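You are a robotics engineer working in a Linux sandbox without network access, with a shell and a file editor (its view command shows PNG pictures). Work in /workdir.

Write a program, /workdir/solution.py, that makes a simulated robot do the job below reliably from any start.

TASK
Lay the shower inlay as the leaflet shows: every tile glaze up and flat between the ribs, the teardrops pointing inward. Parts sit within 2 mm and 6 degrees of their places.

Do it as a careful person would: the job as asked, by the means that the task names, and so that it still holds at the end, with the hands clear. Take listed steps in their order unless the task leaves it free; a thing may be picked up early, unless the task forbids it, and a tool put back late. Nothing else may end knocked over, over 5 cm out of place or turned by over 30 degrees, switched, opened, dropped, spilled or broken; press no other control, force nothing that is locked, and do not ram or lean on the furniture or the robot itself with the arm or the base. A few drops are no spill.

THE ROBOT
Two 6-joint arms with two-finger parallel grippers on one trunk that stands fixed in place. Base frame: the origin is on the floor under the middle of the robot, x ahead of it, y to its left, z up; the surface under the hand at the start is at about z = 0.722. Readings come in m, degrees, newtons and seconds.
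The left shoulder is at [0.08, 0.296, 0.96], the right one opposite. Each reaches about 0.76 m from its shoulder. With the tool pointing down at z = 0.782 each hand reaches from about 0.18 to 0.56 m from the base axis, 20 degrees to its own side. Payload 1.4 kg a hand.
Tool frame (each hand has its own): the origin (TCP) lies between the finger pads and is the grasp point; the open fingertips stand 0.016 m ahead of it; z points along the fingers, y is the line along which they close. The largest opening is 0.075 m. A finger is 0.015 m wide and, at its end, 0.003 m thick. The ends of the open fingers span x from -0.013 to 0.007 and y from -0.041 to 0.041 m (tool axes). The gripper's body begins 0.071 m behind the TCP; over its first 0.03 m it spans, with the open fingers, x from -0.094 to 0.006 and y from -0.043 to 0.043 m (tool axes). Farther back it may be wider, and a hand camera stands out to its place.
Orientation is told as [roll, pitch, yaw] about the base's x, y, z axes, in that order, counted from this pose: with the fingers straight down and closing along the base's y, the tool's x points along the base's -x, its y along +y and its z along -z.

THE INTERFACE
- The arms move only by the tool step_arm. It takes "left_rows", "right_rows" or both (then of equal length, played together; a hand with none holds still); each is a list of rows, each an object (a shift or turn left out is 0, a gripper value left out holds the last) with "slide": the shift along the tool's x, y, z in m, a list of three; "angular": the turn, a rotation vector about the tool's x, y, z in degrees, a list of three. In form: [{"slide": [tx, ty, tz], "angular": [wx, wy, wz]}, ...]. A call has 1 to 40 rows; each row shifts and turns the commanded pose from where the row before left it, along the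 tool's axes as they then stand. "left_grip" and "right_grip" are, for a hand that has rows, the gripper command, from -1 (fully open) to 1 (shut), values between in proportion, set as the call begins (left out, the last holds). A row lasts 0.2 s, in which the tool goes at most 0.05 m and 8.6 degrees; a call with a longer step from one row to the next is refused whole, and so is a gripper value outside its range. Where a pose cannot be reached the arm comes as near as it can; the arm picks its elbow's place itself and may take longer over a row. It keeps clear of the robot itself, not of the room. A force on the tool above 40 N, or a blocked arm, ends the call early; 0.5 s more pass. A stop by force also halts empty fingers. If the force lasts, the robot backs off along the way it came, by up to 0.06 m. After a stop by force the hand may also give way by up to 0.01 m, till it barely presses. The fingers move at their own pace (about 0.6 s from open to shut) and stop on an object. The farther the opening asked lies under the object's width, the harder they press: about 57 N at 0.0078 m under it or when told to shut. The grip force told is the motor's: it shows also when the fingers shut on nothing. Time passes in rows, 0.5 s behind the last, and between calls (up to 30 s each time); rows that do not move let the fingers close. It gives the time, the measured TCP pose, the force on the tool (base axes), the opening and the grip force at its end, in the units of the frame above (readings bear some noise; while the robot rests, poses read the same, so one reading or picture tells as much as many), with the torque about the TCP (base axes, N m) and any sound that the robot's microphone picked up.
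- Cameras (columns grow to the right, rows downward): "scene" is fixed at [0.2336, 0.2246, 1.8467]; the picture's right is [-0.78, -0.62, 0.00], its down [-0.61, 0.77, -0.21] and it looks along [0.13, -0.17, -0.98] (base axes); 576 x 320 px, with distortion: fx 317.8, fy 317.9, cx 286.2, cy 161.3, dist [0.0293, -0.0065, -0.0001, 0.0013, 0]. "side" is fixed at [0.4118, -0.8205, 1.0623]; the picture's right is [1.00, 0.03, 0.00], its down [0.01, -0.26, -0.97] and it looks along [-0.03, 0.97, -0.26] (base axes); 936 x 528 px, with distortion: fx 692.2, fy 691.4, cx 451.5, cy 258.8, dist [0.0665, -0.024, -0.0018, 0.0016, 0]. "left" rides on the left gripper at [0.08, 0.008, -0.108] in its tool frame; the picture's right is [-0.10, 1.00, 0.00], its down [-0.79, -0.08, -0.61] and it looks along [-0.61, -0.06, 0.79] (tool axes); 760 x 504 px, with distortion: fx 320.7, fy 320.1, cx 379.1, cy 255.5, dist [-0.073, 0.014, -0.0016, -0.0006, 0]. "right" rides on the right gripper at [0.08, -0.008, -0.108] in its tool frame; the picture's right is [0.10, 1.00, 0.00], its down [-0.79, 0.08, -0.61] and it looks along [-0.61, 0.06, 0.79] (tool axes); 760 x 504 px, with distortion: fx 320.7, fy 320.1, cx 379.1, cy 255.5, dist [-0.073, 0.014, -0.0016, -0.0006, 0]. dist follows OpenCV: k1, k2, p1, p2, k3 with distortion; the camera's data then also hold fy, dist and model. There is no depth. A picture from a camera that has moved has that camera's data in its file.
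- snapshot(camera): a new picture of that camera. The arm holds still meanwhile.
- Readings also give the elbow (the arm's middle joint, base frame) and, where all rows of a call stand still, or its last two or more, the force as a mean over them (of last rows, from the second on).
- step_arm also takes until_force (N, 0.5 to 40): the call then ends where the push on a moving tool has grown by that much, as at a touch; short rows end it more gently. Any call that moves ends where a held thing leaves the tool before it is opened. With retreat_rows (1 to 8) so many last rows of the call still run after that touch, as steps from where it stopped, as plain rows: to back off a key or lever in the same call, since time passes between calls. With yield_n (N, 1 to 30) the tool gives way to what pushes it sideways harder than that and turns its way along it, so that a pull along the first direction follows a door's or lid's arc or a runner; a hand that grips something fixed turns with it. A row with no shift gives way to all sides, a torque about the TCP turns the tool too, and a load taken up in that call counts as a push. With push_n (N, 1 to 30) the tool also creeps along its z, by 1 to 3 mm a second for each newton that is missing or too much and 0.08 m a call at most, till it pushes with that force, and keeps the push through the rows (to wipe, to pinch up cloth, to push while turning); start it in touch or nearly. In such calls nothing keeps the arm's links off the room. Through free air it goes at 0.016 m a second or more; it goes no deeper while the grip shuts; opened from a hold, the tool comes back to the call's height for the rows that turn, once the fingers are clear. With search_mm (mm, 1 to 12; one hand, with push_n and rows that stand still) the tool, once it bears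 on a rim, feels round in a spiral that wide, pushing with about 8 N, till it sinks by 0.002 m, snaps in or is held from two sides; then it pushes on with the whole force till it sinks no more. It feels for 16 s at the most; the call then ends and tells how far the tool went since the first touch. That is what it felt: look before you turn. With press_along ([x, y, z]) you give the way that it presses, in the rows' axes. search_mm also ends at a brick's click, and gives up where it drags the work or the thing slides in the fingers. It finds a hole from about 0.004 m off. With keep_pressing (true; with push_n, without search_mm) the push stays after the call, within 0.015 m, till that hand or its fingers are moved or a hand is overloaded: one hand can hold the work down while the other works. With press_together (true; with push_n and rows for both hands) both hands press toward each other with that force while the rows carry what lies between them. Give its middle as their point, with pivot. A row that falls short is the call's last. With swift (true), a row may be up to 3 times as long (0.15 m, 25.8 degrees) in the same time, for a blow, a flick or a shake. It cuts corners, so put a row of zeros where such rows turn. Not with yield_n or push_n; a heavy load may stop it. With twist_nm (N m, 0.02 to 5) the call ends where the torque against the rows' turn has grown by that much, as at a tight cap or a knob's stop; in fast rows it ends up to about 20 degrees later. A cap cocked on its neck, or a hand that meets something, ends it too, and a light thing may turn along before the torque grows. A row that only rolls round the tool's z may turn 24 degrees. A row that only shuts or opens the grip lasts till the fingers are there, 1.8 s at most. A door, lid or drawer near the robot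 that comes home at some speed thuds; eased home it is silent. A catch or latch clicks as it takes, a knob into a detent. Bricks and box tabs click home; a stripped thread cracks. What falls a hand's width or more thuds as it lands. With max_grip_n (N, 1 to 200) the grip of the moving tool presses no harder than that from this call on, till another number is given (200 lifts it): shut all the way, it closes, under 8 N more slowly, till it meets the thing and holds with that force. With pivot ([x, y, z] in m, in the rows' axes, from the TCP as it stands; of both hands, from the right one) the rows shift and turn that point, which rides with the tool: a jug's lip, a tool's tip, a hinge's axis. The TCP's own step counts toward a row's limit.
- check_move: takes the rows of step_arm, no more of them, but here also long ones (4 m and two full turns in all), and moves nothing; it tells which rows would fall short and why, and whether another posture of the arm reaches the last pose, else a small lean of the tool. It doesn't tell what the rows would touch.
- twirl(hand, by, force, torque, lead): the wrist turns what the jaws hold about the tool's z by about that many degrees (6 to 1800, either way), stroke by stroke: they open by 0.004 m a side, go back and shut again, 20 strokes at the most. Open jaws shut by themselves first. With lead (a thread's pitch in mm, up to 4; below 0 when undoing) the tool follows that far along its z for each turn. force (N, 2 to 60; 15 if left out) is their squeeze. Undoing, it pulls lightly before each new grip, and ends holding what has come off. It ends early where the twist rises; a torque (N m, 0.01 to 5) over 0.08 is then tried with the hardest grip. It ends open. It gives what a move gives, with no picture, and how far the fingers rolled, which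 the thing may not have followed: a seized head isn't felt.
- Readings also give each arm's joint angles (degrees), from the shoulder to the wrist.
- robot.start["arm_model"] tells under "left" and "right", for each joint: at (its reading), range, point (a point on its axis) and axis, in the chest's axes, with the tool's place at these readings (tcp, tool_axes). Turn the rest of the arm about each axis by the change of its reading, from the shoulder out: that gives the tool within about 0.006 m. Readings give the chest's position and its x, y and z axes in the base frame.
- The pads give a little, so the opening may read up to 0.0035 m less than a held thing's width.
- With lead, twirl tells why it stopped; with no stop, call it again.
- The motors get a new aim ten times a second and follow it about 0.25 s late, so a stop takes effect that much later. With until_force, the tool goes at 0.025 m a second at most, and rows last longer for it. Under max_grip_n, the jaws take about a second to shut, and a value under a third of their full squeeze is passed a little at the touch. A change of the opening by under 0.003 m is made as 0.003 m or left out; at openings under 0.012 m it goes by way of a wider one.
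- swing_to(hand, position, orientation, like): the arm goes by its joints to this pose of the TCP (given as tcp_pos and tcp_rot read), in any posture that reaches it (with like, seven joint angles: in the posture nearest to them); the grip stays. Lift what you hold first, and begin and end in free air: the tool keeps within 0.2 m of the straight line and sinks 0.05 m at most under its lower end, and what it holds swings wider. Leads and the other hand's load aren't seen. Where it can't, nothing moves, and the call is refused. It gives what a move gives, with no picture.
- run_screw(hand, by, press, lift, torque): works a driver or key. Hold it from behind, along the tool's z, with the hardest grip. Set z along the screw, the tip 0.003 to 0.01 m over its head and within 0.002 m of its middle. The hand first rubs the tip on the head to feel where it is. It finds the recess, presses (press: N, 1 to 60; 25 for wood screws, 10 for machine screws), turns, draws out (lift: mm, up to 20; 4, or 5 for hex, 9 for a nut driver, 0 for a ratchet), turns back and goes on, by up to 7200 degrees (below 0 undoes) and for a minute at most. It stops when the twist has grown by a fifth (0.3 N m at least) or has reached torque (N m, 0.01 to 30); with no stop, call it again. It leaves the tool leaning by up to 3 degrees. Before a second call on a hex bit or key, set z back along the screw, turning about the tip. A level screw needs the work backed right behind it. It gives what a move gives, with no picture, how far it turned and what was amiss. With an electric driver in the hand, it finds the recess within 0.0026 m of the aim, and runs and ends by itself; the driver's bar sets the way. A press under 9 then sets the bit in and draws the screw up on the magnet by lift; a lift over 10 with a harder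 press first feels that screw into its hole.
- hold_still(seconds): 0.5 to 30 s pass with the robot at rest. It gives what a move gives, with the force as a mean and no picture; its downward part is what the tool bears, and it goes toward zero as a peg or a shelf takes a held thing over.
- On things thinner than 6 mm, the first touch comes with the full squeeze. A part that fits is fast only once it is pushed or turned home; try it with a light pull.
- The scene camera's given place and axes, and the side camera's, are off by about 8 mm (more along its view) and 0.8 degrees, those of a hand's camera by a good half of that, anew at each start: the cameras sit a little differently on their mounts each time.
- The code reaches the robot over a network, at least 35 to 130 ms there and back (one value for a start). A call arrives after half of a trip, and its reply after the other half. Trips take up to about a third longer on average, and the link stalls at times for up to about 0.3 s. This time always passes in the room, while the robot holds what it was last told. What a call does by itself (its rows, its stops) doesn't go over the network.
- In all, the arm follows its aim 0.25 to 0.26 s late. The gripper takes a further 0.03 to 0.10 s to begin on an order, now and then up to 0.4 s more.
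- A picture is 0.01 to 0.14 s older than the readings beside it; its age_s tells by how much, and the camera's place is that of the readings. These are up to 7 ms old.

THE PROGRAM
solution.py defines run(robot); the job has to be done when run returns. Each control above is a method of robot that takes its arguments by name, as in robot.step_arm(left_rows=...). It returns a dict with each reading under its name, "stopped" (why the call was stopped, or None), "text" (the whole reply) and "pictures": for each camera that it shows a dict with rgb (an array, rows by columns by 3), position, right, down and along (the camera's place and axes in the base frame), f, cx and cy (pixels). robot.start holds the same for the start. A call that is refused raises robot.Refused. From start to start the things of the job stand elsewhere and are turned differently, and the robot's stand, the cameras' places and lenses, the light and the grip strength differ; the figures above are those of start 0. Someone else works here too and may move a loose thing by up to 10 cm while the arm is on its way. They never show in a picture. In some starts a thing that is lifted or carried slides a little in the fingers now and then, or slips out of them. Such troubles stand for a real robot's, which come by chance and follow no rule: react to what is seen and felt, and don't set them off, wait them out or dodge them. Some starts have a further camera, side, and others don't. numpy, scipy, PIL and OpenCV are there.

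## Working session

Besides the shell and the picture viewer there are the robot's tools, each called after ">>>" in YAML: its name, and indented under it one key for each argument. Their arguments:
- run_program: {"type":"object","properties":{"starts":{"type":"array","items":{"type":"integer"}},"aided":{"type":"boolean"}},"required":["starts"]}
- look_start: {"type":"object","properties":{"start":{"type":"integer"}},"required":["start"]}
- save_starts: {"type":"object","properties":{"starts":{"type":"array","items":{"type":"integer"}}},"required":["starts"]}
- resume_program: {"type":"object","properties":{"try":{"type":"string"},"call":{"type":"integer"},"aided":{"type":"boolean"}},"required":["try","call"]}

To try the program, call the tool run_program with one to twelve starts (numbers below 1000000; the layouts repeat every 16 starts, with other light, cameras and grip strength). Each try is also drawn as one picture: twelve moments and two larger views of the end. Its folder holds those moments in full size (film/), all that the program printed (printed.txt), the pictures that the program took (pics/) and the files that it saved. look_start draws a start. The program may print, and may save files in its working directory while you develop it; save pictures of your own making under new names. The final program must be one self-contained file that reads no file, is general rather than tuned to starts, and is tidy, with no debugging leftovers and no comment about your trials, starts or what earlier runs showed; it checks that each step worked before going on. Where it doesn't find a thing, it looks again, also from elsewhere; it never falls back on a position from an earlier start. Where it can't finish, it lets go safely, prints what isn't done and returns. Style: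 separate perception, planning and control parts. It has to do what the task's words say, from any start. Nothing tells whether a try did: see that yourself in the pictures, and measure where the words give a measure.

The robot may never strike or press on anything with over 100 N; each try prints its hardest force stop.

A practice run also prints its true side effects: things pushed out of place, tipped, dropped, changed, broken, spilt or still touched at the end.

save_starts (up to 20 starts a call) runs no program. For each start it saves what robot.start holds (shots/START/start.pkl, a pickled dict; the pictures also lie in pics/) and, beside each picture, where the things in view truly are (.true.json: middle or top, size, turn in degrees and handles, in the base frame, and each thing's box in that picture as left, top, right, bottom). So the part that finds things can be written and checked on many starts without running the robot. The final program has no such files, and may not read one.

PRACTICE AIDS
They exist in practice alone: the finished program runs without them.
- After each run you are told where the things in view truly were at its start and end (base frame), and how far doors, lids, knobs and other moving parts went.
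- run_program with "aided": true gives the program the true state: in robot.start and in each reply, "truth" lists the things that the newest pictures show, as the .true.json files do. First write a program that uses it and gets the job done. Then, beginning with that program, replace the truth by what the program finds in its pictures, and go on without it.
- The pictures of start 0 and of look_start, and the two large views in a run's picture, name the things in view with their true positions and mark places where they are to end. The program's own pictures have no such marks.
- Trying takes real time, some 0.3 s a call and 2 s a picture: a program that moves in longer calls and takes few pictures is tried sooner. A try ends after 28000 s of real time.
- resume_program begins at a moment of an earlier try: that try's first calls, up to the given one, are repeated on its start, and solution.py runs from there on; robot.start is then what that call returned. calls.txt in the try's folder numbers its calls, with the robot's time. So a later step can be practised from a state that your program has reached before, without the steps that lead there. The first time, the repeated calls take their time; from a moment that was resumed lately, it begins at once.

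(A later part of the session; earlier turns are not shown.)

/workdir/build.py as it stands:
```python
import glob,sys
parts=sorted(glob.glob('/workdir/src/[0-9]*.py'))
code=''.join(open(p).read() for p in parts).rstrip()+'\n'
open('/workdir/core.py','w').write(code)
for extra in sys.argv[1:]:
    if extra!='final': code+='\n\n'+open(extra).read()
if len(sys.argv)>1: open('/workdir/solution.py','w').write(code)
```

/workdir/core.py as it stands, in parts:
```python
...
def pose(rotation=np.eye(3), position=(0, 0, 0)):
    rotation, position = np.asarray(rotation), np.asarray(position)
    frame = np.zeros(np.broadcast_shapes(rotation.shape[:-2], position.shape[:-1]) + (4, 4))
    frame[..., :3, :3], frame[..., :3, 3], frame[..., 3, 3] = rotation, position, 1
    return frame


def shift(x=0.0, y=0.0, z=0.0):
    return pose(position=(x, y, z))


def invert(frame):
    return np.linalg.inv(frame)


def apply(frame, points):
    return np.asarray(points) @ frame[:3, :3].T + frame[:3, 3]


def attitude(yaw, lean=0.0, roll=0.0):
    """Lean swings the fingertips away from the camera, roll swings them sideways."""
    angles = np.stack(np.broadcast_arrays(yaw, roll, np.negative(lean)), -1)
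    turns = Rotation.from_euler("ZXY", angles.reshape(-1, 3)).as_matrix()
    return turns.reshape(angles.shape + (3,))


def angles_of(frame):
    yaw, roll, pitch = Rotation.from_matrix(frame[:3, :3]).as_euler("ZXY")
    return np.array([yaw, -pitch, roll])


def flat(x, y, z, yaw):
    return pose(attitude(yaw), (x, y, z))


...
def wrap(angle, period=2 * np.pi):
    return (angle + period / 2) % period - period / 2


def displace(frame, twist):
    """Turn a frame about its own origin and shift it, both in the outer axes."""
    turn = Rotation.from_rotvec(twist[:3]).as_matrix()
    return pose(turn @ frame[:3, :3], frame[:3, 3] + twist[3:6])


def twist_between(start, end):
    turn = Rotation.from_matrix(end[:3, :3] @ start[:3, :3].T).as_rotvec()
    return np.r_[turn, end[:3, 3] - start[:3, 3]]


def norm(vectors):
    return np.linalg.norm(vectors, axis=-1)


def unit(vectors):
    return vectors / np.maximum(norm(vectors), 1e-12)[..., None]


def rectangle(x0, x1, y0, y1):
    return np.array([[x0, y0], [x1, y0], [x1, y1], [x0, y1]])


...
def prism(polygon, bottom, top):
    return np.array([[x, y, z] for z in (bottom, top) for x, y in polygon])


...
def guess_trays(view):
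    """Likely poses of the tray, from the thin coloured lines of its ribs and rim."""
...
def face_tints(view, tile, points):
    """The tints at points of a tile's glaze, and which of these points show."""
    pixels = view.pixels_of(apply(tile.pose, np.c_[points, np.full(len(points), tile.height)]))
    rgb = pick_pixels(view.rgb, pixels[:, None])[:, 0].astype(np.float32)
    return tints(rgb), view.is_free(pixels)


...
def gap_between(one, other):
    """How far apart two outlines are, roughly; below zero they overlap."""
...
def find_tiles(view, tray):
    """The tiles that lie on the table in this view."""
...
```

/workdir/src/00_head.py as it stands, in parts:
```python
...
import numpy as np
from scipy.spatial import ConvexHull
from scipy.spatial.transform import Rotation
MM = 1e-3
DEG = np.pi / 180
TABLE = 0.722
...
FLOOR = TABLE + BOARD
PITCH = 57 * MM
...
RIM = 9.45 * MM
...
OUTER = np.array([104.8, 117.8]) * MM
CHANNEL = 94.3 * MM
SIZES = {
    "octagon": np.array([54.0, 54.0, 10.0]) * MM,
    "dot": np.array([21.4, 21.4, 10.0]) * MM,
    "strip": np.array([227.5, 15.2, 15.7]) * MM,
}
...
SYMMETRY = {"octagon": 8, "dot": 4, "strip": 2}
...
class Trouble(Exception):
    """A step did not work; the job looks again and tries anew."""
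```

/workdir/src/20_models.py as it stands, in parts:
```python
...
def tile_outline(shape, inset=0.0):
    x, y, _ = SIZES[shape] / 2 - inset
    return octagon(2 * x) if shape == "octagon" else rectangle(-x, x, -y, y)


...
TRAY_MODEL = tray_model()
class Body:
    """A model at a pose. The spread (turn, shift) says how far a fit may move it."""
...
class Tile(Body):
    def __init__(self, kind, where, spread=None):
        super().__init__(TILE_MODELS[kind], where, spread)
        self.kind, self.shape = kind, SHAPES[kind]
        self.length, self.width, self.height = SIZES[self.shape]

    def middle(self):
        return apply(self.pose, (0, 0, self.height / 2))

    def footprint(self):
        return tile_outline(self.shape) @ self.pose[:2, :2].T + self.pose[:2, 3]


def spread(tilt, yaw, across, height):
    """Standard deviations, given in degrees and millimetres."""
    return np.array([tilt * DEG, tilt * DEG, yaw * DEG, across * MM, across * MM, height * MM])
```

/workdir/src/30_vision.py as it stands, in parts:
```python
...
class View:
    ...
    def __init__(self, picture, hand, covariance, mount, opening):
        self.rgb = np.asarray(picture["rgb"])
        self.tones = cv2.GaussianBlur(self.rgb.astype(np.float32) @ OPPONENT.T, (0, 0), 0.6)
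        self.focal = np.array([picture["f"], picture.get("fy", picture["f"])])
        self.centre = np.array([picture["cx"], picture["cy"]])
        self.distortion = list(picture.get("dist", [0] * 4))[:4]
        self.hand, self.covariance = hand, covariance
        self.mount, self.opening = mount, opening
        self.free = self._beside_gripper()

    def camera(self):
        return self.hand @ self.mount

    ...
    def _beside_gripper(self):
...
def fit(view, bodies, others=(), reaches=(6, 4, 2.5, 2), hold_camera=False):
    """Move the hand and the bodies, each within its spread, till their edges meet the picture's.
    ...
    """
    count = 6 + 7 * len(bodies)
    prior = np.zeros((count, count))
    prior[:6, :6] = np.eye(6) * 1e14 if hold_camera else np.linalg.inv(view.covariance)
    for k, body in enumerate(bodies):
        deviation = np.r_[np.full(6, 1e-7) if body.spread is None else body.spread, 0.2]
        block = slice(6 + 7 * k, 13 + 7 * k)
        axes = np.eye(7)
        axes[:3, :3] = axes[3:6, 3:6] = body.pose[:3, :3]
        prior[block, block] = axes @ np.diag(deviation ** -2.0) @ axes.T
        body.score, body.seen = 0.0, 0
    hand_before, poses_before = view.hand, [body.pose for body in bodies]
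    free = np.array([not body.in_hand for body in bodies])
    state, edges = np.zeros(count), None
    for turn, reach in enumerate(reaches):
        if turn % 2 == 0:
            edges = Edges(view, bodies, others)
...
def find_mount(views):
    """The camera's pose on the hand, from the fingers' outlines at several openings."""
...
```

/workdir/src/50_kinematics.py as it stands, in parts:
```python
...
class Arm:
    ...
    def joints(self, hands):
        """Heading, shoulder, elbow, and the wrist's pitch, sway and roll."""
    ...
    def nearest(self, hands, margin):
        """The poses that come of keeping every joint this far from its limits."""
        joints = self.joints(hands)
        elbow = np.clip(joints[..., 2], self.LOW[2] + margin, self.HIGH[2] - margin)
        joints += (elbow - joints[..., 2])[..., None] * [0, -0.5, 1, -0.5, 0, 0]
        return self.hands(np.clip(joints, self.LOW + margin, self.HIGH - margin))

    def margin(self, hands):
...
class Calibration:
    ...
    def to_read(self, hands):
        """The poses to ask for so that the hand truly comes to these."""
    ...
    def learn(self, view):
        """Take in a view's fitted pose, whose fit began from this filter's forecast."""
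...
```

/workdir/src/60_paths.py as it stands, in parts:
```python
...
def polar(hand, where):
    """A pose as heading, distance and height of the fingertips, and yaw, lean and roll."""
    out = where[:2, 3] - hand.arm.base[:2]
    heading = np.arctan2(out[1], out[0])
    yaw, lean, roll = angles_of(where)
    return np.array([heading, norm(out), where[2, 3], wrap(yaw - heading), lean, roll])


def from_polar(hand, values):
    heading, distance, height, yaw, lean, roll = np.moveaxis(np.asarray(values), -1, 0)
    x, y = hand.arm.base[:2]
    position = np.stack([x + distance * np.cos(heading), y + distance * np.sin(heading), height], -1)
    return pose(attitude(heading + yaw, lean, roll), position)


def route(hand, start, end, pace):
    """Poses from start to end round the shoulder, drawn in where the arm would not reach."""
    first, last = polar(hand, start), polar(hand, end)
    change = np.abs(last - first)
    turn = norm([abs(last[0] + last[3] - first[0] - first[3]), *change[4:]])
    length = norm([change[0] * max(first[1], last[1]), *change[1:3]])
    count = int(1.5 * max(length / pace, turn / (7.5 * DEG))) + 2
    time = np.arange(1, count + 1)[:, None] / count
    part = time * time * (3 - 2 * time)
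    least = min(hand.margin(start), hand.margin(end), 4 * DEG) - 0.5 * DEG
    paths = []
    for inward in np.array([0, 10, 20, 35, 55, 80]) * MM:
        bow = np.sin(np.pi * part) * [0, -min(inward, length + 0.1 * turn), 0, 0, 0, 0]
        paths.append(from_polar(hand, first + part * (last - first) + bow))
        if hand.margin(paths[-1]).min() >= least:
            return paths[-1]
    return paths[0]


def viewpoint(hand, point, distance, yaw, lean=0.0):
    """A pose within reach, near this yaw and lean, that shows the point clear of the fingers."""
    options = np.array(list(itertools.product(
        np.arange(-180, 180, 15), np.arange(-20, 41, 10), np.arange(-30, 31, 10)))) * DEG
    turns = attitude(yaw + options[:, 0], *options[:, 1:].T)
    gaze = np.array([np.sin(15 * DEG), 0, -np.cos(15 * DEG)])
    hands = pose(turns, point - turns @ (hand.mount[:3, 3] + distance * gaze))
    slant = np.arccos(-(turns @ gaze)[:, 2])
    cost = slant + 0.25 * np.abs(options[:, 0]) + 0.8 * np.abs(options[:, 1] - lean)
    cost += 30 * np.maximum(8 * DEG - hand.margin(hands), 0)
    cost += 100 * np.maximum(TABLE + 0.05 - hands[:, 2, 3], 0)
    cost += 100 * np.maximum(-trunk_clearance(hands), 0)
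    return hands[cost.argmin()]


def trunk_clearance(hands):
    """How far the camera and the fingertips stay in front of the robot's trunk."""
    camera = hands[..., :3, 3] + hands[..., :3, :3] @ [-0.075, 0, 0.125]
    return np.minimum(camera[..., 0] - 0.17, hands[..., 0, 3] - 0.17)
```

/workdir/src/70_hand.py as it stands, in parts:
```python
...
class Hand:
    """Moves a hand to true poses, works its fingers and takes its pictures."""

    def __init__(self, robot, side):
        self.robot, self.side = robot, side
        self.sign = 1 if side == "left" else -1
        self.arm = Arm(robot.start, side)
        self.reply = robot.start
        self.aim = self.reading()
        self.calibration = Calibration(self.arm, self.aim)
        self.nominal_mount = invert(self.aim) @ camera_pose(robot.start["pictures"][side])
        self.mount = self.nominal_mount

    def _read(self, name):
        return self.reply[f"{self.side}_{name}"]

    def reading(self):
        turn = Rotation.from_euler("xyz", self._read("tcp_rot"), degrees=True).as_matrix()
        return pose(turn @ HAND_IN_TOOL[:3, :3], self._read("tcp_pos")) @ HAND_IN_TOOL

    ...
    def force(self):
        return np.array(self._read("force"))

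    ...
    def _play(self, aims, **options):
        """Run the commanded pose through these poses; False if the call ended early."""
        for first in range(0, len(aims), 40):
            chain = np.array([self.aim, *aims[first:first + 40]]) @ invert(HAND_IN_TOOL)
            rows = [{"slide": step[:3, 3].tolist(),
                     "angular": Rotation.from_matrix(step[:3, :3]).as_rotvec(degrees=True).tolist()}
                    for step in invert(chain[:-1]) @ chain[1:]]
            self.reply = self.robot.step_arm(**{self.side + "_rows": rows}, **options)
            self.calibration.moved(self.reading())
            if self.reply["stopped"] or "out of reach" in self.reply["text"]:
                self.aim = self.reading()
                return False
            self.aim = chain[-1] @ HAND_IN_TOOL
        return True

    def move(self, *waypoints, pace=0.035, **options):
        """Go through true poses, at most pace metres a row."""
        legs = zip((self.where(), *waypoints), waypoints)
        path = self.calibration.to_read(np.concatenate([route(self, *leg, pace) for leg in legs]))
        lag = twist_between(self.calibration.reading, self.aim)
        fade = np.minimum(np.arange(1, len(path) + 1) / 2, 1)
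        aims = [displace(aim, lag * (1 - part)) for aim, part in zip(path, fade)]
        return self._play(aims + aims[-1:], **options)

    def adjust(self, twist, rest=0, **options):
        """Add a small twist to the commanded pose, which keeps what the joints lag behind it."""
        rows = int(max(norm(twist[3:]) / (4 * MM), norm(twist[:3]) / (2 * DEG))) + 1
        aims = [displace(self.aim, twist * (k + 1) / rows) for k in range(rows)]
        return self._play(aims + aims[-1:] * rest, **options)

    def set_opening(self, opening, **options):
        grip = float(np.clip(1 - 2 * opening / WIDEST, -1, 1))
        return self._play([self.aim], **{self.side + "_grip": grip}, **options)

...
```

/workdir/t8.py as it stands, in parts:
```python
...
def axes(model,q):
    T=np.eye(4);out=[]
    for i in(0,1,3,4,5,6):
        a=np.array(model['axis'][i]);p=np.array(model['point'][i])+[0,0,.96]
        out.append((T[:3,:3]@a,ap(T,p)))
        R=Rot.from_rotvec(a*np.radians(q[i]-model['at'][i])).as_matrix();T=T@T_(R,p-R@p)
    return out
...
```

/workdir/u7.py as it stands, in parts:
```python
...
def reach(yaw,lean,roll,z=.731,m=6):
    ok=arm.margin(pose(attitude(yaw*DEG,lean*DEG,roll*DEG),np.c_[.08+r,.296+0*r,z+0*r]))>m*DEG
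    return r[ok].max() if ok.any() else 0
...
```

```bash
cd /workdir && cat > src/45_world.py <<'E'
# ======================================================================================
# Perception: what is known of the table
# ======================================================================================

class Slot:
    """A place in the tray, and the kind of tile that the leaflet puts there."""

    def __init__(self, kind, u, v, turn=0.0):
        self.kind, self.local, self.filled = kind, flat(u, v, 0, turn), False

    def __str__(self):
        return "{} tile at ({:.0f}, {:.0f}) mm in the tray".format(self.kind, *self.local[:2, 3] / MM)


def leaflet_steps():
    signs = list(itertools.product((1, -1), repeat=2))
    return [
        [Slot("green", s * CHANNEL, 0, 90 * DEG) for s in (1, -1)],
        [Slot("red", 0, s * PITCH / 2) for s in (1, -1)],
        [Slot("white", 0, s * 1.5 * PITCH) for s in (1, -1)]
        + [Slot("white", s * PITCH, t * PITCH / 2) for s, t in signs],
        [Slot("blue", s * PITCH, t * 1.5 * PITCH, np.arctan2(-t, -s)) for s, t in signs],
        [Slot("black", s * PITCH / 2, t * PITCH, 45 * DEG) for s, t in signs]
        + [Slot("yellow", s * PITCH / 2, 0, 45 * DEG) for s in (1, -1)],
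    ]


def share_in_view(view, tile):
    outline = tile_outline(tile.shape)
    points = np.concatenate([outline * part for part in (0.3, 0.65, 1.0)])
    return face_tints(view, tile, points)[1].mean()


def sight_range(view, tile):
    """The camera's distance from a tile, counted longer for a slanting sight."""
    sight = view.camera()[:3, 3] - tile.middle()
    return norm(sight) ** 2 / max(sight[2], 0.01)


def agreement(bodies):
    seen = sum(body.seen for body in bodies)
    return sum(body.score * body.seen for body in bodies) / max(seen, 1)


class World:
    """The tray, its slots and the loose tiles, kept up to date from the hands' pictures."""

    LAID = spread(0.2, 0.5, 0.45, 0.15)
    LOOSE = spread(0.15, 2, 3, 0.15)
    HELD = np.array([3 * DEG, 4 * DEG, 1.5 * DEG, 2.5 * MM, 0.8 * MM, 2 * MM])

    def __init__(self):
        self.tray, self.loose = None, []
        self.steps = leaflet_steps()
        self.slots = [slot for step in self.steps for slot in step]

    def place_of(self, slot):
        return self.tray.pose @ slot.local

    def laid(self):
        return [Tile(slot.kind, self.place_of(slot), self.LAID) for slot in self.slots if slot.filled]

    def find_tray(self, hand):
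        """Fix the hand's pose by the tray; its first sighting sets the frame for both hands."""
        view = hand.view()
        start, covariance, results = view.hand, view.covariance, []
        for guess in guess_trays(view):
            tray = self.tray or Body(TRAY_MODEL, flat(*guess[:2, 3], FLOOR, angles_of(guess)[0]))
            turn = angles_of(invert(guess) @ tray.pose)[0]
            guess = guess @ flat(0, 0, 0, turn - wrap(turn, np.pi))
            view.hand, view.covariance = tray.pose @ invert(guess) @ start, covariance
            fit(view, [tray], reaches=(12, 10, 8, 6, 4, 2.5))
            results.append((tray.score * (tray.seen > 150), tray, view.hand))
        score, tray, view.hand = max(results, key=lambda result: result[0])
        if score < 0.62:
            return False
        self.tray, view.covariance = tray, covariance
        fit(view, [tray], reaches=(3, 2))
        hand.calibration.learn(view)
        return True

    def look(self, hand, extra=(), search=False):
        """Take a picture, and fit the hand, the loose tiles and the extra bodies to it."""
        view = hand.view()
        start, covariance = view.hand, view.covariance
        known = [tile for tile in self.loose if share_in_view(view, tile) > 0.2]
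        extra = list(extra) + ([hand.load] if hand.load else [])
        if hand.load:
            hand.load.pose = view.hand @ hand.grip
        before = [body.pose for body in extra]
        for reaches in ((7, 5, 3, 2), (16, 12, 9, 6, 4, 2.5)):
            marks = [Body(TRAY_MODEL, self.tray.pose)]
            marks += [tile for tile in self.laid() if share_in_view(view, tile) > 0]
            twins = [Tile(tile.kind, tile.pose, self.LOOSE) for tile in known]
            fit(view, marks + twins + extra, reaches=reaches)
            view.sure = agreement(marks + twins) > 0.55
            if view.sure:
                hand.calibration.learn(view)
                break
            view.hand, view.covariance = start, covariance
            for body, where in zip(extra, before):
                body.pose = where
        view.on_tray = view.sure and agreement(marks) > 0.55
        for tile, twin in zip(known, twins):
            tile.score = twin.score * view.sure * (twin.seen >= 8)
            if tile.score > 0.7 and sight_range(view, tile) < max(tile.range, 0.3):
                tile.pose = flat(*twin.pose[:2, 3], TABLE, angles_of(twin.pose)[0])
                tile.range = sight_range(view, tile)
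        if search:
            self._take_in(view, known, find_tiles(view, self.tray))
        return view

    def _take_in(self, view, known, found):
        """Drop the tiles that have left their places, and add or renew those that were found."""
        for tile in known:
            if tile.score < 0.45 and share_in_view(view, tile) > 0.7 and sight_range(view, tile) < 0.5:
                self.loose.remove(tile)
        for new in found:
            new.pose = flat(*new.pose[:2, 3], TABLE, angles_of(new.pose)[0])
            new.range = sight_range(view, new) / share_in_view(view, new)
            rivals = [tile for tile in self.loose
                      if gap_between(tile.footprint(), new.footprint()) < -3 * MM]
            if all(new.range < 1.2 * tile.range for tile in rivals):
                self.loose = [tile for tile in self.loose if tile not in rivals] + [new]

    def nearest(self, tile, within):
        """The loose tile of the same kind that now lies where this one was, or None."""
        alike = [(norm(other.middle() - tile.middle()), k) for k, other in enumerate(self.loose)
                 if other.kind == tile.kind]
        return self.loose[min(alike)[1]] if alike and min(alike)[0] < within else None

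    def obstacles(self, but=None):
        """Outlines and top heights of what stands on the table."""
        rim = apply(self.tray.pose, prism(rectangle(-1, 1, -1, 1) * OUTER, 0, 0)[:4])[:, :2]
        tiles = [tile for tile in self.loose + self.laid() if tile is not but]
        return [(rim, FLOOR + RIM)] + [(tile.footprint(), tile.pose[2, 3] + tile.height) for tile in tiles]


E
python - <<'E'
s=open('/workdir/src/60_paths.py').read()
a=s.index('def route');b=s.index('def viewpoint')
s=s[:a]+'''def route(hand, start, end, pace):
    """Poses to ask for on a way round the shoulder, drawn in where the arm would not reach."""
    first, last = polar(hand, start), polar(hand, end)
    part = np.linspace(0, 1, 41)[:, None]
    path = from_polar(hand, first + part * (last - first))
    room = trunk_clearance(path)
    path[:, 0, 3] += np.maximum(np.minimum(np.interp(part[:, 0], (0, 1), room[[0, -1]]), 0.02) - room, 0)
    margins = np.clip(hand.margin(path[[0, -1]]), 0, 6 * DEG)
    path = hand.calibration.to_read(path)
    for _ in range(2):
        path = hand.arm.nearest(path, np.interp(part, (0, 1), margins))
    steps = np.array([twist_between(*pair) for pair in zip(path, path[1:])])
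    length = np.r_[0, np.cumsum(np.maximum(norm(steps[:, 3:]) / pace, norm(steps[:, :3]) / (7.5 * DEG)))]
    count = int(1.5 * length[-1]) + 2
    time = np.arange(1, count + 1) / count
    index = np.interp(time * time * (3 - 2 * time) * length[-1], length, np.arange(41))
    whole = np.minimum(index.astype(int), 39)
    return [displace(path[k], steps[k] * (i - k)) for i, k in zip(index, whole)]


def raised(where, height):
    return shift(z=height) @ where


'''+s[b:]
s=s.replace('''    cost += 100 * np.maximum(-trunk_clearance(hands), 0)
''','''    cost += 100 * np.maximum(0.01 - trunk_clearance(hands), 0)
''')
a=s.index('def trunk_clearance')
s=s[:a]+'''def trunk_clearance(hands):
    """How far the camera and the gripper's body stay in front of the robot's trunk."""
    parts = np.array([[-0.075, 0, 0.125], [0, 0.025, 0.1], [0, -0.025, 0.1], [0.08, 0, 0.1]])
    return hands[..., 0, 3] + (hands[..., 0, :3] @ parts.T).min(-1) - 0.182


def hand_points(opening):
    """Points on the outside of the fingers, and on the lower corners of the body and camera."""
    finger = np.array([[-1.3, 2.7, 0], [0, 0, 0], [6.5, 3, 2.5], [13, 0, 5], [13, 3.5, 5],
                       [-1.3, 4.4, 10], [8, 4.4, 10], [17.5, 4.4, 10], [17.5, 0, 10],
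                       [-1.3, 6, 20], [12, 6, 20], [26.5, 6, 20], [-1.3, 7.6, 29],
                       [34.5, 7.6, 29], [49.5, 14, 46], [-1.5, 23, 66]]) * MM + [0, opening / 2, 0]
    body = np.array([[-1, 43, 85], [50, 43, 85], [99, 43, 85], [99, 0, 85],
                     [-92, 25, 108], [-92, 0, 108]]) * MM
    half = np.r_[finger, body]
    return np.r_[half, half * [1, -1, 1]]


def clearance(hands, points, obstacles):
    """The least distance, roughly, from these points of each hand to the table or an obstacle."""
    points = np.einsum("...ij,pj->...pi", hands[..., :3, :3], points) + hands[..., None, :3, 3]
    least = points[..., 2] - TABLE
    low = least < 0.045
    near, gaps = points[low], least[low]
    for outline, top in obstacles:
        normals = unit(np.roll(outline, -1, axis=0) - outline) @ [[0, -1], [1, 0]]
        beside = (near[:, :2] @ normals.T - (outline * normals).sum(1)).max(1)
        gaps = np.minimum(gaps, np.maximum(beside, near[:, 2] - top))
    least[low] = gaps
    return least.min(-1)


'''
open('/workdir/src/60_paths.py','w').write(s)
s=open('/workdir/src/50_kinematics.py').read()
s=s.replace('''        elbow = np.clip(joints[..., 2], self.LOW[2] + margin, self.HIGH[2] - margin)
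        joints += (elbow - joints[..., 2])[..., None] * [0, -0.5, 1, -0.5, 0, 0]
        return self.hands(np.clip(joints, self.LOW + margin, self.HIGH - margin))
''','''        low, high = self.LOW + margin, self.HIGH - margin
        joints += (np.clip(joints, low, high) - joints)[..., 2:3] * [0, -0.5, 1, -0.5, 0, 0]
        return self.hands(np.clip(joints, low, high))
''')
open('/workdir/src/50_kinematics.py','w').write(s)
s=open('/workdir/src/60_paths.py').read()
s=s.replace('''    path = hand.calibration.to_read(path)
    for _ in range(2):
        path = hand.arm.nearest(path, np.interp(part, (0, 1), margins))
''','''    path = hand.arm.nearest(hand.calibration.to_read(path), np.interp(part, (0, 1), margins))
''')
open('/workdir/src/60_paths.py','w').write(s)
s=open('/workdir/src/20_models.py').read()
s=s.replace('''        self.length, self.width, self.height = SIZES[self.shape]
''','''        self.length, self.width, self.height = SIZES[self.shape]
        self.range = np.inf
''')
open('/workdir/src/20_models.py','w').write(s)
s=open('/workdir/src/30_vision.py').read()
s=s.replace('''        self.free = self._beside_gripper()
''','''        self.free = self._beside_gripper()
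        self.sure = self.on_tray = False
''')
open('/workdir/src/30_vision.py','w').write(s)
E
cat > src/65_plans.py <<'E'
# ======================================================================================
# Planning: grasps and transfers
# ======================================================================================

DEPTHS = {"octagon": 5 * MM, "dot": 5 * MM, "strip": 7 * MM}
FINGER_ROOM = 1.0 * MM
RELEASE = 5 * MM


def grasp_pose(tile, face, lean, offset=0.0, roll=0.0, opening=0.0):
    """The hand in the tile's frame, with the part of the pads that touches centred on it."""
    depth = DEPTHS[tile.shape]
    bearing = depth * (1 / np.tan(max(21 * DEG + lean, 21 * DEG)) - np.tan(lean)) / 3
    bearing += 2 * MM * min(-lean / (21 * DEG), 1) * (lean < 0)
    rise = opening / 2 * abs(np.sin(roll))
    height = max(tile.height - depth - rise / 3, rise + 3 * MM)
    turn = flat(0, 0, 0, face * 2 * np.pi / SYMMETRY[tile.shape])
    return turn @ pose(attitude(0.0, lean, roll), (-offset - bearing, 0, height))


def pose_costs(hand, hands, points, obstacles, room):
    """What it costs to work at each pose: infinite out of reach or too near an obstacle."""
    margin = np.minimum(hand.margin(hands), hand.margin(raised(hands, 0.04)) + 3 * DEG)
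    gap, trunk = clearance(hands, points, obstacles), trunk_clearance(hands)
    cost = (np.maximum(1 - margin / (20 * DEG), 0) ** 2 * 1.5 + np.maximum(0.01 - trunk, 0) * 100
            + np.maximum(room + 2 * MM - gap, 0) / (4 * MM))
    return np.where((margin > 3 * DEG) & (gap > room) & (trunk > -0.03), cost, np.inf)


class Transfer:
    """One hand takes a tile by a grasp and sets it down at a goal, a slot's or a free one."""

    def __init__(self, cost, hand=None, tile=None, grasp=None, opening=None, goal=None):
        self.cost, self.hand, self.tile = cost, hand, tile
        self.grasp, self.opening, self.goal = grasp, opening, goal
        self.slot = None


class Planner:
    """Chooses hands, grasps and the order of the tiles for the world as it is now."""

    LEANS = np.arange(-20, 41, 5) * DEG
    OFFSETS = {"octagon": (0.0,), "dot": (0.0,), "strip": (50 * MM, 65 * MM)}
    ROLLS = {"octagon": (0,), "dot": (0,), "strip": (0, 8, -8, 15, -15, 22, -22, 28, -28)}
    PLAY = {"octagon": (13 * MM, 7 * MM), "dot": (13 * MM, 7 * MM), "strip": (13 * MM, 9 * MM)}

    def __init__(self, world, hands):
        self.world, self.hands = world, hands

    def holds(self, tile):
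        return list(itertools.product(self.LEANS, self.OFFSETS[tile.shape]))

    def picks(self, hand, tile):
        """By face and hold: the cost, the grasp and the opening of the best way to take a tile."""
        faces, results = range(SYMMETRY[tile.shape]), []
        obstacles = self.world.obstacles(but=tile)
        for roll, (k, play) in itertools.product(self.ROLLS[tile.shape], enumerate(self.PLAY[tile.shape])):
            opening = tile.width + play
            grasps = np.array([[grasp_pose(tile, face, *hold, roll * DEG, opening)
                                for hold in self.holds(tile)] for face in faces])
            cost = pose_costs(hand, tile.pose @ grasps, hand_points(opening), obstacles, 2 * MM)
            results.append((cost + 0.5 * k + (roll / 14) ** 2, grasps, np.full(cost.shape, opening)))
        costs, grasps, openings = map(np.array, zip(*results))
        best = (costs.argmin(0), *np.indices(costs.shape[1:]))
        awkward = [(lean / (30 * DEG)) ** 2 + 10 * offset for lean, offset in self.holds(tile)]
        return costs[best] + awkward, grasps[best], openings[best]

    def places(self, hand, tile, goal):
        """By face and hold: the cost of setting a tile down at a goal."""
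        grasps = np.array([[grasp_pose(tile, face, *hold) for hold in self.holds(tile)]
                           for face in range(SYMMETRY[tile.shape])])
        points, obstacles = hand_points(tile.width + RELEASE), self.world.obstacles(but=tile)
        lift = (12.5 * MM - tile.height + DEPTHS[tile.shape]) * (goal[2, 3] > TABLE + MM)
        costs = [pose_costs(hand, raised(goal, lift) @ pose(attitude(0.0, 0.0, roll * DEG)) @ grasps,
                            points, obstacles, 1.2 * MM) + (roll / 8) ** 2
                 for roll in self.ROLLS[tile.shape][:5]]
        return np.min(costs, axis=0)

    def transfer(self, hand, tile, goal, picks, places):
        """The best way for this hand, over the turns at which the tile looks the same."""
        costs, grasps, openings = picks
        count = SYMMETRY[tile.shape]
        best = Transfer(np.inf)
        for turn in range(1 if tile.kind == "blue" else count):
            turned = goal @ flat(0, 0, 0, turn * 2 * np.pi / count)
            swing = abs(angles_of(invert(tile.pose) @ turned)[0])
            total = costs + np.roll(places, -turn, axis=0) + 0.2 * swing
            total += norm(tile.pose[:2, 3] - hand.arm.base[:2])
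            index = np.unravel_index(total.argmin(), total.shape)
            if total[index] < best.cost:
                best = Transfer(total[index], hand, tile, grasps[index], openings[index], turned)
        return best

    def transfers(self, tiles, slots):
        """For each tile and slot, the best way to lay the one in the other."""
        table = [[Transfer(np.inf) for _ in slots] for _ in tiles]
        for hand in self.hands:
            picks = [self.picks(hand, tile) for tile in tiles]
            for j, slot in enumerate(slots):
                goal = self.world.place_of(slot)
                places = self.places(hand, Tile(slot.kind, goal), goal)
                for i, tile in enumerate(tiles):
                    if tile.kind == slot.kind:
                        plan = self.transfer(hand, tile, goal, picks[i], places)
                        plan.slot = slot
                        table[i][j] = min(table[i][j], plan, key=lambda plan: plan.cost)
        return table

    def next_transfer(self, tiles, slots):
        """The easiest transfer of the best pairing of tiles and slots, or None."""
        table = self.transfers(tiles, slots)
        costs = np.minimum([[plan.cost for plan in row] for row in table], 1e3)
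        plan = min((table[i][j] for i, j in zip(*linear_sum_assignment(costs))), key=lambda plan: plan.cost)
        return plan if np.isfinite(plan.cost) else None


E
sed -i 's/^from scipy.spatial import ConvexHull/from scipy.optimize import linear_sum_assignment\nfrom scipy.spatial import ConvexHull/' src/00_head.py
python - <<'E'
s=open('/workdir/src/70_hand.py').read()
s=s.replace('''        self.mount = self.nominal_mount
''','''        self.mount = self.nominal_mount
        self.load = self.grip = None
''')
s=s.replace('''        path = self.calibration.to_read(np.concatenate([route(self, *leg, pace) for leg in legs]))
''','''        path = [aim for leg in legs for aim in route(self, *leg, pace)]
''')
s=s.replace('''            if self.reply["stopped"] or "out of reach" in self.reply["text"]:''','''            if self.reply["stopped"] or any(words in self.reply["text"] for words in self.SHORT):''')
s=s.replace('''    def __init__(self, robot, side):''','''    SHORT = ("out of reach", "would meet")

    def __init__(self, robot, side):''')
open('/workdir/src/70_hand.py','w').write(s)
E
cat > src/80_skills.py <<'E'
# ======================================================================================
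# Control: taking, setting down and checking tiles
# ======================================================================================

class Worker:
    """The skills of the two hands, each steered by its camera."""

    SQUEEZE = {"octagon": 25, "dot": 20, "strip": 45}
    AIM = {"octagon": 0.7 * MM, "dot": 0.55 * MM, "strip": 0.6 * MM}
    CRUISE = TABLE + 52 * MM

    def __init__(self, world, hands):
        self.world, self.hands = world, hands

    def park(self, hand):
        self.travel(hand, flat(0.33, hand.sign * 0.44, 0.90, hand.sign * 0.3), make_way=False)

    def travel(self, hand, end, make_way=True, pace=0.035):
        """Rise clear of the tiles, cross over and come down."""
        for other in self.hands:
            if make_way and other is not hand and other.where()[2, 3] < 0.88 or \
                    make_way and other is not hand and other.where()[1, 3] * other.sign < 0.42:
                self.park(other)
        start, level = hand.where(), self.CRUISE + 0.015 * bool(hand.load and hand.load.shape == "strip")
        way = [raised(where, level - where[2, 3]) for where in (start, end) if where[2, 3] < level - 3 * MM]
        if not hand.move(*way, end, pace=pace):
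            raise Trouble(f"the {hand.side} hand did not get there")

    def take(self, plan):
        hand, tile = plan.hand, plan.tile
        hand.set_opening(plan.opening)
        self.travel(hand, raised(tile.pose @ plan.grasp, 45 * MM))
        self.world.look(hand, search=True)
        tile = self.world.nearest(tile, 12 * MM)
        if tile is None or tile.score < 0.6:
            raise Trouble("the tile is not where it was")
        turn = angles_of(invert(tile.pose) @ plan.tile.pose)[0]
        drift = wrap(turn, 2 * np.pi / SYMMETRY[tile.shape])
        if abs(turn if tile.kind == "blue" else drift) > 10 * DEG:
            raise Trouble("the tile has turned")
        tile.pose = tile.pose @ flat(0, 0, 0, turn - drift)
        hand.move(raised(tile.pose @ plan.grasp, tile.height - plan.grasp[2, 3] + 4 * MM), pace=0.02)
        for attempt in range(5):
            view = self.world.look(hand)
            if tile.score < 0.5:
                raise Trouble("the tile is not where it was")
            error = twist_between(view.hand, tile.pose @ plan.grasp)
            if norm(error[3:5]) < 2 * MM and abs(error[5]) < 0.8 * MM and norm(error[:3]) < 2 * DEG:
                break
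            hand.adjust(error, rest=1)
        hand.set_opening(0, max_grip_n=self.SQUEEZE[tile.shape])
        if abs(hand.opening() - tile.width + MM) > 3.5 * MM:
            hand.set_opening(plan.opening)
            raise Trouble("the fingers missed the tile")
        self.world.loose.remove(tile)
        hand.grip = invert(hand.where()) @ tile.pose
        hand.grip[1, 3] = 0
        hand.load, tile.in_hand, tile.spread = tile, True, World.HELD

    def watch_load(self, hand):
        """Look at the tile in the fingers, and at what lies below it."""
        tile = hand.load
        view = self.world.look(hand)
        if abs(hand.opening() - tile.width + MM) > 4 * MM or tile.score < 0.45:
            raise Trouble("the tile has left the fingers")
        hand.grip = invert(view.hand) @ tile.pose
        return view

    def release_height(self, hand, goal):
        """How high over its goal the tile is when the opening fingers just clear the rest."""
        heights = np.arange(0.5, 16, 0.25) * MM
        hands = np.array([raised(goal, height) for height in heights]) @ invert(hand.grip)
        gaps = clearance(hands, hand_points(hand.load.width + RELEASE), self.world.obstacles())
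        return heights[np.argmax(gaps > FINGER_ROOM)] if gaps.max() > FINGER_ROOM else heights[-1]

    def steer(self, hand, goal, tolerance, tries):
        """Bring the held tile to a pose, picture by picture."""
        corners = prism(tile_outline(hand.load.shape), 0, 0)
        for attempt in range(tries):
            view = self.watch_load(hand)
            miss = apply(goal, corners) - apply(hand.load.pose, corners)
            if hand.load.shape == "strip":
                miss = miss @ goal[:3, :3] * [0.7, 1, 0.6]
            else:
                miss = (miss + miss.mean(0)) / 2
            if norm(miss[:, :2]).max() < tolerance and np.abs(miss[:, 2]).max() < 1.6 * tolerance:
                return True
            hand.adjust(twist_between(view.hand, goal @ invert(hand.grip)), rest=1)
        return False

    def set_down(self, plan):
        hand, tile, goal = plan.hand, plan.hand.load, plan.goal
        if tile.shape == "strip":
            goal = shift(*unit(self.world.tray.pose[:3, 3] - goal[:3, 3]) * 0.6 * MM) @ goal
            rolls = np.array([0, 4, -4, 8, -8, 12, -12, 16, -16]) * DEG
            goals = goal @ pose(attitude(0.0, 0.0, rolls))
            margins = hand.margin(raised(goals, 0.02) @ invert(hand.grip))
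            goal = goals[np.argmax(np.minimum(margins, 6 * DEG))]
        self.travel(hand, raised(goal, 25 * MM) @ invert(hand.grip), pace=0.025)
        self.watch_load(hand)
        hand.move(raised(goal, 13 * MM) @ invert(hand.grip), pace=0.01)
        self.steer(hand, raised(goal, 13 * MM), 1.3 * MM, 4)
        lowest = raised(goal, self.release_height(hand, goal))
        hand.adjust(twist_between(hand.where(), lowest @ invert(hand.grip)), rest=1)
        self.steer(hand, lowest, self.AIM[tile.shape], 8)
        hand.set_opening(tile.width + RELEASE)
        hand.load = None
        hand.move(raised(hand.where(), 45 * MM), pace=0.015)
        tile = Tile(tile.kind, plan.goal, spread(3, 2, 1.5, 2))
        self.world.look(hand, [tile])
        plan.slot.filled = True
        return tile


E
cat > dev_common.py <<'E'
import pickle,time,traceback
LOG=[]
np.set_printoptions(suppress=True,linewidth=200,precision=2)
U=np.r_[[57.3]*3,[1e3]*3]
OUT=[]
def P(*a):
    if not OUT: OUT.append(open('log.txt','w'))
    print(*a,file=OUT[0],flush=True)
def ang(T): return angles_of(T)/DEG
_look=World.look
def look(self,hand,extra=(),search=False):
    w0=hand.where();loose0=[(t.kind,t.pose) for t in self.loose];g0=hand.grip
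    v=_look(self,hand,extra,search)
    n=len(LOG)
    LOG.append(dict(side=hand.side,rgb=cv2.imencode('.png',v.rgb)[1],hand=v.hand,start=w0,cov=v.covariance,mount=v.mount,opening=v.opening,tray=self.tray.pose,f=v.focal[0],fy=v.focal[1],cx=v.centre[0],cy=v.centre[1],dist=v.distortion,
       loose=[(t.kind,t.pose,t.score) for t in self.loose],loose0=loose0,filled=[s.filled for s in self.slots],grip0=g0,load=hand.load and (hand.load.kind,hand.load.pose,hand.load.score),extra=[(t.kind,t.pose,t.score) for t in extra]))
    s=f'  #{n} {hand.side[0]} sure{int(v.sure)}{int(v.on_tray)} d{twist_between(w0,v.hand)*U} z{(v.hand[2,3]-TABLE)/MM:.1f}'
    if hand.load:
        g=invert(v.hand)@hand.load.pose;s+=f' load {hand.load.score:.2f}/{hand.load.seen} g{g[:3,3]/MM}{ang(g)} w{hand.opening()/MM:.1f}'
    if search: s+=f' loose {len(self.loose)}'
    P(s);return v
World.look=look
_play=Hand._play
def play(self,aims,**o):
    ok=_play(self,aims,**o)
    if not ok: P('  !! play',self.side,self.reply['stopped'],self.reply['text'][:300].replace('\n',' | '))
    return ok
Hand._play=play
_adj=Hand.adjust
def adj(self,tw,*a,**k):
    ok=_adj(self,tw,*a,**k);P('    adjust',tw*U,'lag',twist_between(self.aim,self.reading())[3:]/MM,'F',self.force());return ok
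Hand.adjust=adj
def save(robot): pickle.dump(dict(log=LOG,truth=robot.start.get('truth')),open('log.pkl','wb'))
E
cat > dev_a.py <<'E'
def run(robot):
    try: run2(robot)
    except Exception: P(traceback.format_exc())
    save(robot)
def run2(robot):
    H=[Hand(robot,s) for s in('left','right')];W=World();K=Worker(W,H);PL=Planner(W,H)
    for h in H: h.move(flat(.33,h.sign*.44,.90,h.sign*.3))
    for h in H:
        V=[]
        for w in(.075,.028): h.set_opening(w);V.append(h.view())
        h.mount,sc=find_mount(V);P(h.side,'mount',twist_between(h.nominal_mount,h.mount)*U,sc)
        h.set_opening(.0)
    for h in H:
        sg=h.sign
        K.travel(h,viewpoint(h,[.44,.05,FLOOR] if W.tray is None else W.tray.pose[:3,3],.30,-sg*60*DEG));P('tray',W.find_tray(h),W.tray.pose[:3,3])
        c=W.tray.pose[:3,3]
        for d,yaw,lean in((.2,-100,0),(.2,0,15)):
            K.travel(h,viewpoint(h,c,d,sg*yaw*DEG,lean*DEG));W.look(h,search=True)
        for dx,dy,yaw in((.2,.1,-30),(.05,.2,-90),(.05,.36,-90),(.2,.3,0),(-.05,.25,-90)):
            K.travel(h,viewpoint(h,[c[0]+dx,c[1]+sg*dy,TABLE],.32,sg*yaw*DEG,-10*DEG));W.look(h,search=True)
    for t in W.loose: P(t.kind,t.pose[:2,3],round(ang(t.pose)[0]),round(t.range,2))
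    for step in W.steps:
        fails=0
        while fails<3:
            slots=[s for s in step if not s.filled];tiles=[t for t in W.loose if t.kind in[s.kind for s in slots]]
            if not tiles: break
            t0=time.time();plan=PL.next_transfer(tiles,slots)
            if plan is None: P('no plan',[str(s) for s in slots]);break
            P('PLAN',plan.slot,plan.hand.side,'cost',round(plan.cost,2),'from',plan.tile.pose[:2,3],'grasp',ang(plan.grasp),plan.opening,'t',plan.hand.reply['t'],round(time.time()-t0,1))
            try:
                K.take(plan);P('  took',plan.hand.opening(),plan.hand._read('finger_force'))
                t=K.set_down(plan);e=invert(plan.goal)@t.pose
                P('LAID',round(t.score,2),e[:3,3]/MM,ang(e))
            except Trouble as e:
                P('TROUBLE',e);fails+=1;h=plan.hand
                if h.load: h.set_opening(h.load.width+.008);h.load=None
                K.travel(h,viewpoint(h,h.where()[:3,3]*[1,1,0]+[0,0,TABLE],.28,ang(h.where())[0]*DEG));W.look(h,search=True)
    h=H[0];K.travel(h,viewpoint(h,W.tray.pose[:3,3],.27,-80*DEG));W.look(h)
    for h in H: K.park(h)
E
python build.py dev_common.py dev_a.py && python -c "import solution"
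```

```text
(no output)
```

```bash
cd /workdir && python - <<'E'
s=open('src/30_vision.py').read()
s=s.replace("axes[:3, :3] = axes[3:6, 3:6] = body.pose[:3, :3]","axes[:3, :3] = axes[3:6, 3:6] = (view.hand if body.in_hand else body.pose)[:3, :3]")
open('src/30_vision.py','w').write(s)
E
python build.py dev_common.py dev_a.py
```

```text
(no output)
```

>>> run_program:
  starts: [0,2]

```text
start 0: the program ran to its end; ended at 835 s after 704 calls; force stops 2, the hardest at 45 N; side effects: none; picture: runs/008_start0/film.png
truly, at the start (base frame, m): teardrop tile middle [0.288, -0.143, 0.727], turned 15.0 degrees; white octagon tile middle [0.486, -0.044, 0.727], turned -91.0 degrees; white octagon tile middle [0.385, 0.423, 0.727], turned -92.0 degrees; teardrop tile middle [0.299, 0.321, 0.727], turned 90.0 degrees; white octagon tile middle [0.295, -0.026, 0.727], turned -79.0 degrees; red octagon tile middle [0.565, -0.144, 0.727], turned -90.0 degrees; red octagon tile middle [0.261, 0.401, 0.727], turned -104.0 degrees; white octagon tile middle [0.408, -0.059, 0.727], turned -89.0 degrees; teardrop tile middle [0.612, 0.214, 0.727], turned -149.0 degrees; white octagon tile middle [0.498, 0.342, 0.727], turned -88.0 degrees; white octagon tile middle [0.461, 0.421, 0.727], turned -79.0 degrees; teardrop tile middle [0.411, -0.144, 0.727], turned -172.0 degrees; black dot tile middle [0.349, -0.244, 0.727], turned -110.0 degrees; yellow dot tile middle [0.373, 0.536, 0.727], turned -71.0 degrees; black dot tile middle [0.279, -0.239, 0.727], turned -84.0 degrees; black dot tile middle [0.366, 0.481, 0.727], turned -65.0 degrees
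truly, at the end (base frame, m): teardrop tile middle [0.343, 0.226, 0.739], turned -45.0 degrees; white octagon tile middle [0.343, 0.112, 0.739], turned -90.0 degrees; white octagon tile middle [0.343, 0.168, 0.739], turned -90.0 degrees; teardrop tile middle [0.343, 0.055, 0.739], turned 45.0 degrees; white octagon tile middle [0.457, 0.112, 0.739], turned -90.0 degrees; red octagon tile middle [0.4, 0.112, 0.739], turned -90.0 degrees; red octagon tile middle [0.4, 0.169, 0.739], turned -90.0 degrees; white octagon tile middle [0.4, 0.054, 0.739], turned -90.0 degrees; teardrop tile middle [0.457, 0.226, 0.739], turned -136.0 degrees; white octagon tile middle [0.457, 0.168, 0.739], turned -91.0 degrees; white octagon tile middle [0.401, 0.226, 0.739], turned -90.0 degrees; teardrop tile middle [0.458, 0.053, 0.744], turned 136.0 degrees; black dot tile middle [0.429, 0.083, 0.739], turned -135.0 degrees; yellow dot tile middle [0.371, 0.14, 0.739], turned -45.0 degrees; black dot tile middle [0.372, 0.083, 0.739], turned -45.0 degrees; black dot tile middle [0.428, 0.198, 0.739], turned -45.0 degrees

start 2: the program ran to its end; ended at 557 s after 403 calls; force stops 2, the hardest at 43 N; side effects: none; picture: runs/008_start2/film.png
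truly, at the start (base frame, m): teardrop tile middle [0.315, -0.192, 0.727], turned -179.0 degrees; white octagon tile middle [0.536, -0.096, 0.727], turned 18.0 degrees; white octagon tile middle [0.398, 0.371, 0.727], turned -89.0 degrees; teardrop tile middle [0.265, 0.261, 0.727], turned 100.0 degrees; white octagon tile middle [0.272, -0.108, 0.727], turned -88.0 degrees; red octagon tile middle [0.545, -0.206, 0.727], turned -84.0 degrees; red octagon tile middle [0.285, 0.348, 0.727], turned -177.0 degrees; white octagon tile middle [0.424, -0.105, 0.727], turned -99.0 degrees; teardrop tile middle [0.472, 0.255, 0.727], turned 1.0 degrees; white octagon tile middle [0.384, 0.284, 0.727], turned -100.0 degrees; white octagon tile middle [0.529, 0.39, 0.727], turned -92.0 degrees; teardrop tile middle [0.449, -0.206, 0.727], turned -89.0 degrees; black dot tile middle [0.374, -0.23, 0.727], turned -109.0 degrees; yellow dot tile middle [0.47, 0.383, 0.727], turned -17.0 degrees; black dot tile middle [0.384, -0.287, 0.727], turned -120.0 degrees; black dot tile middle [0.459, 0.479, 0.727], turned -64.0 degrees
truly, at the end (base frame, m): teardrop tile middle [0.459, 0.056, 0.749], turned 134.0 degrees; white octagon tile middle [0.536, -0.096, 0.727], turned 18.0 degrees; white octagon tile middle [0.457, 0.061, 0.739], turned -90.0 degrees; teardrop tile middle [0.457, 0.175, 0.739], turned -137.0 degrees; white octagon tile middle [0.272, -0.108, 0.727], turned -88.0 degrees; red octagon tile middle [0.545, -0.206, 0.727], turned -84.0 degrees; red octagon tile middle [0.399, 0.061, 0.739], turned 180.0 degrees; white octagon tile middle [0.424, -0.105, 0.727], turned -99.0 degrees; teardrop tile middle [0.343, 0.176, 0.739], turned -45.0 degrees; white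 octagon tile middle [0.343, 0.118, 0.739], turned -91.0 degrees; white octagon tile middle [0.529, 0.39, 0.727], turned -92.0 degrees; teardrop tile middle [0.343, 0.062, 0.739], turned 45.0 degrees; black dot tile middle [0.373, 0.09, 0.749], turned -135.0 degrees; yellow dot tile middle [0.371, 0.09, 0.739], turned -46.0 degrees; black dot tile middle [0.429, 0.089, 0.749], turned -135.0 degrees; black dot tile middle [0.428, 0.147, 0.739], turned -45.0 degrees
```

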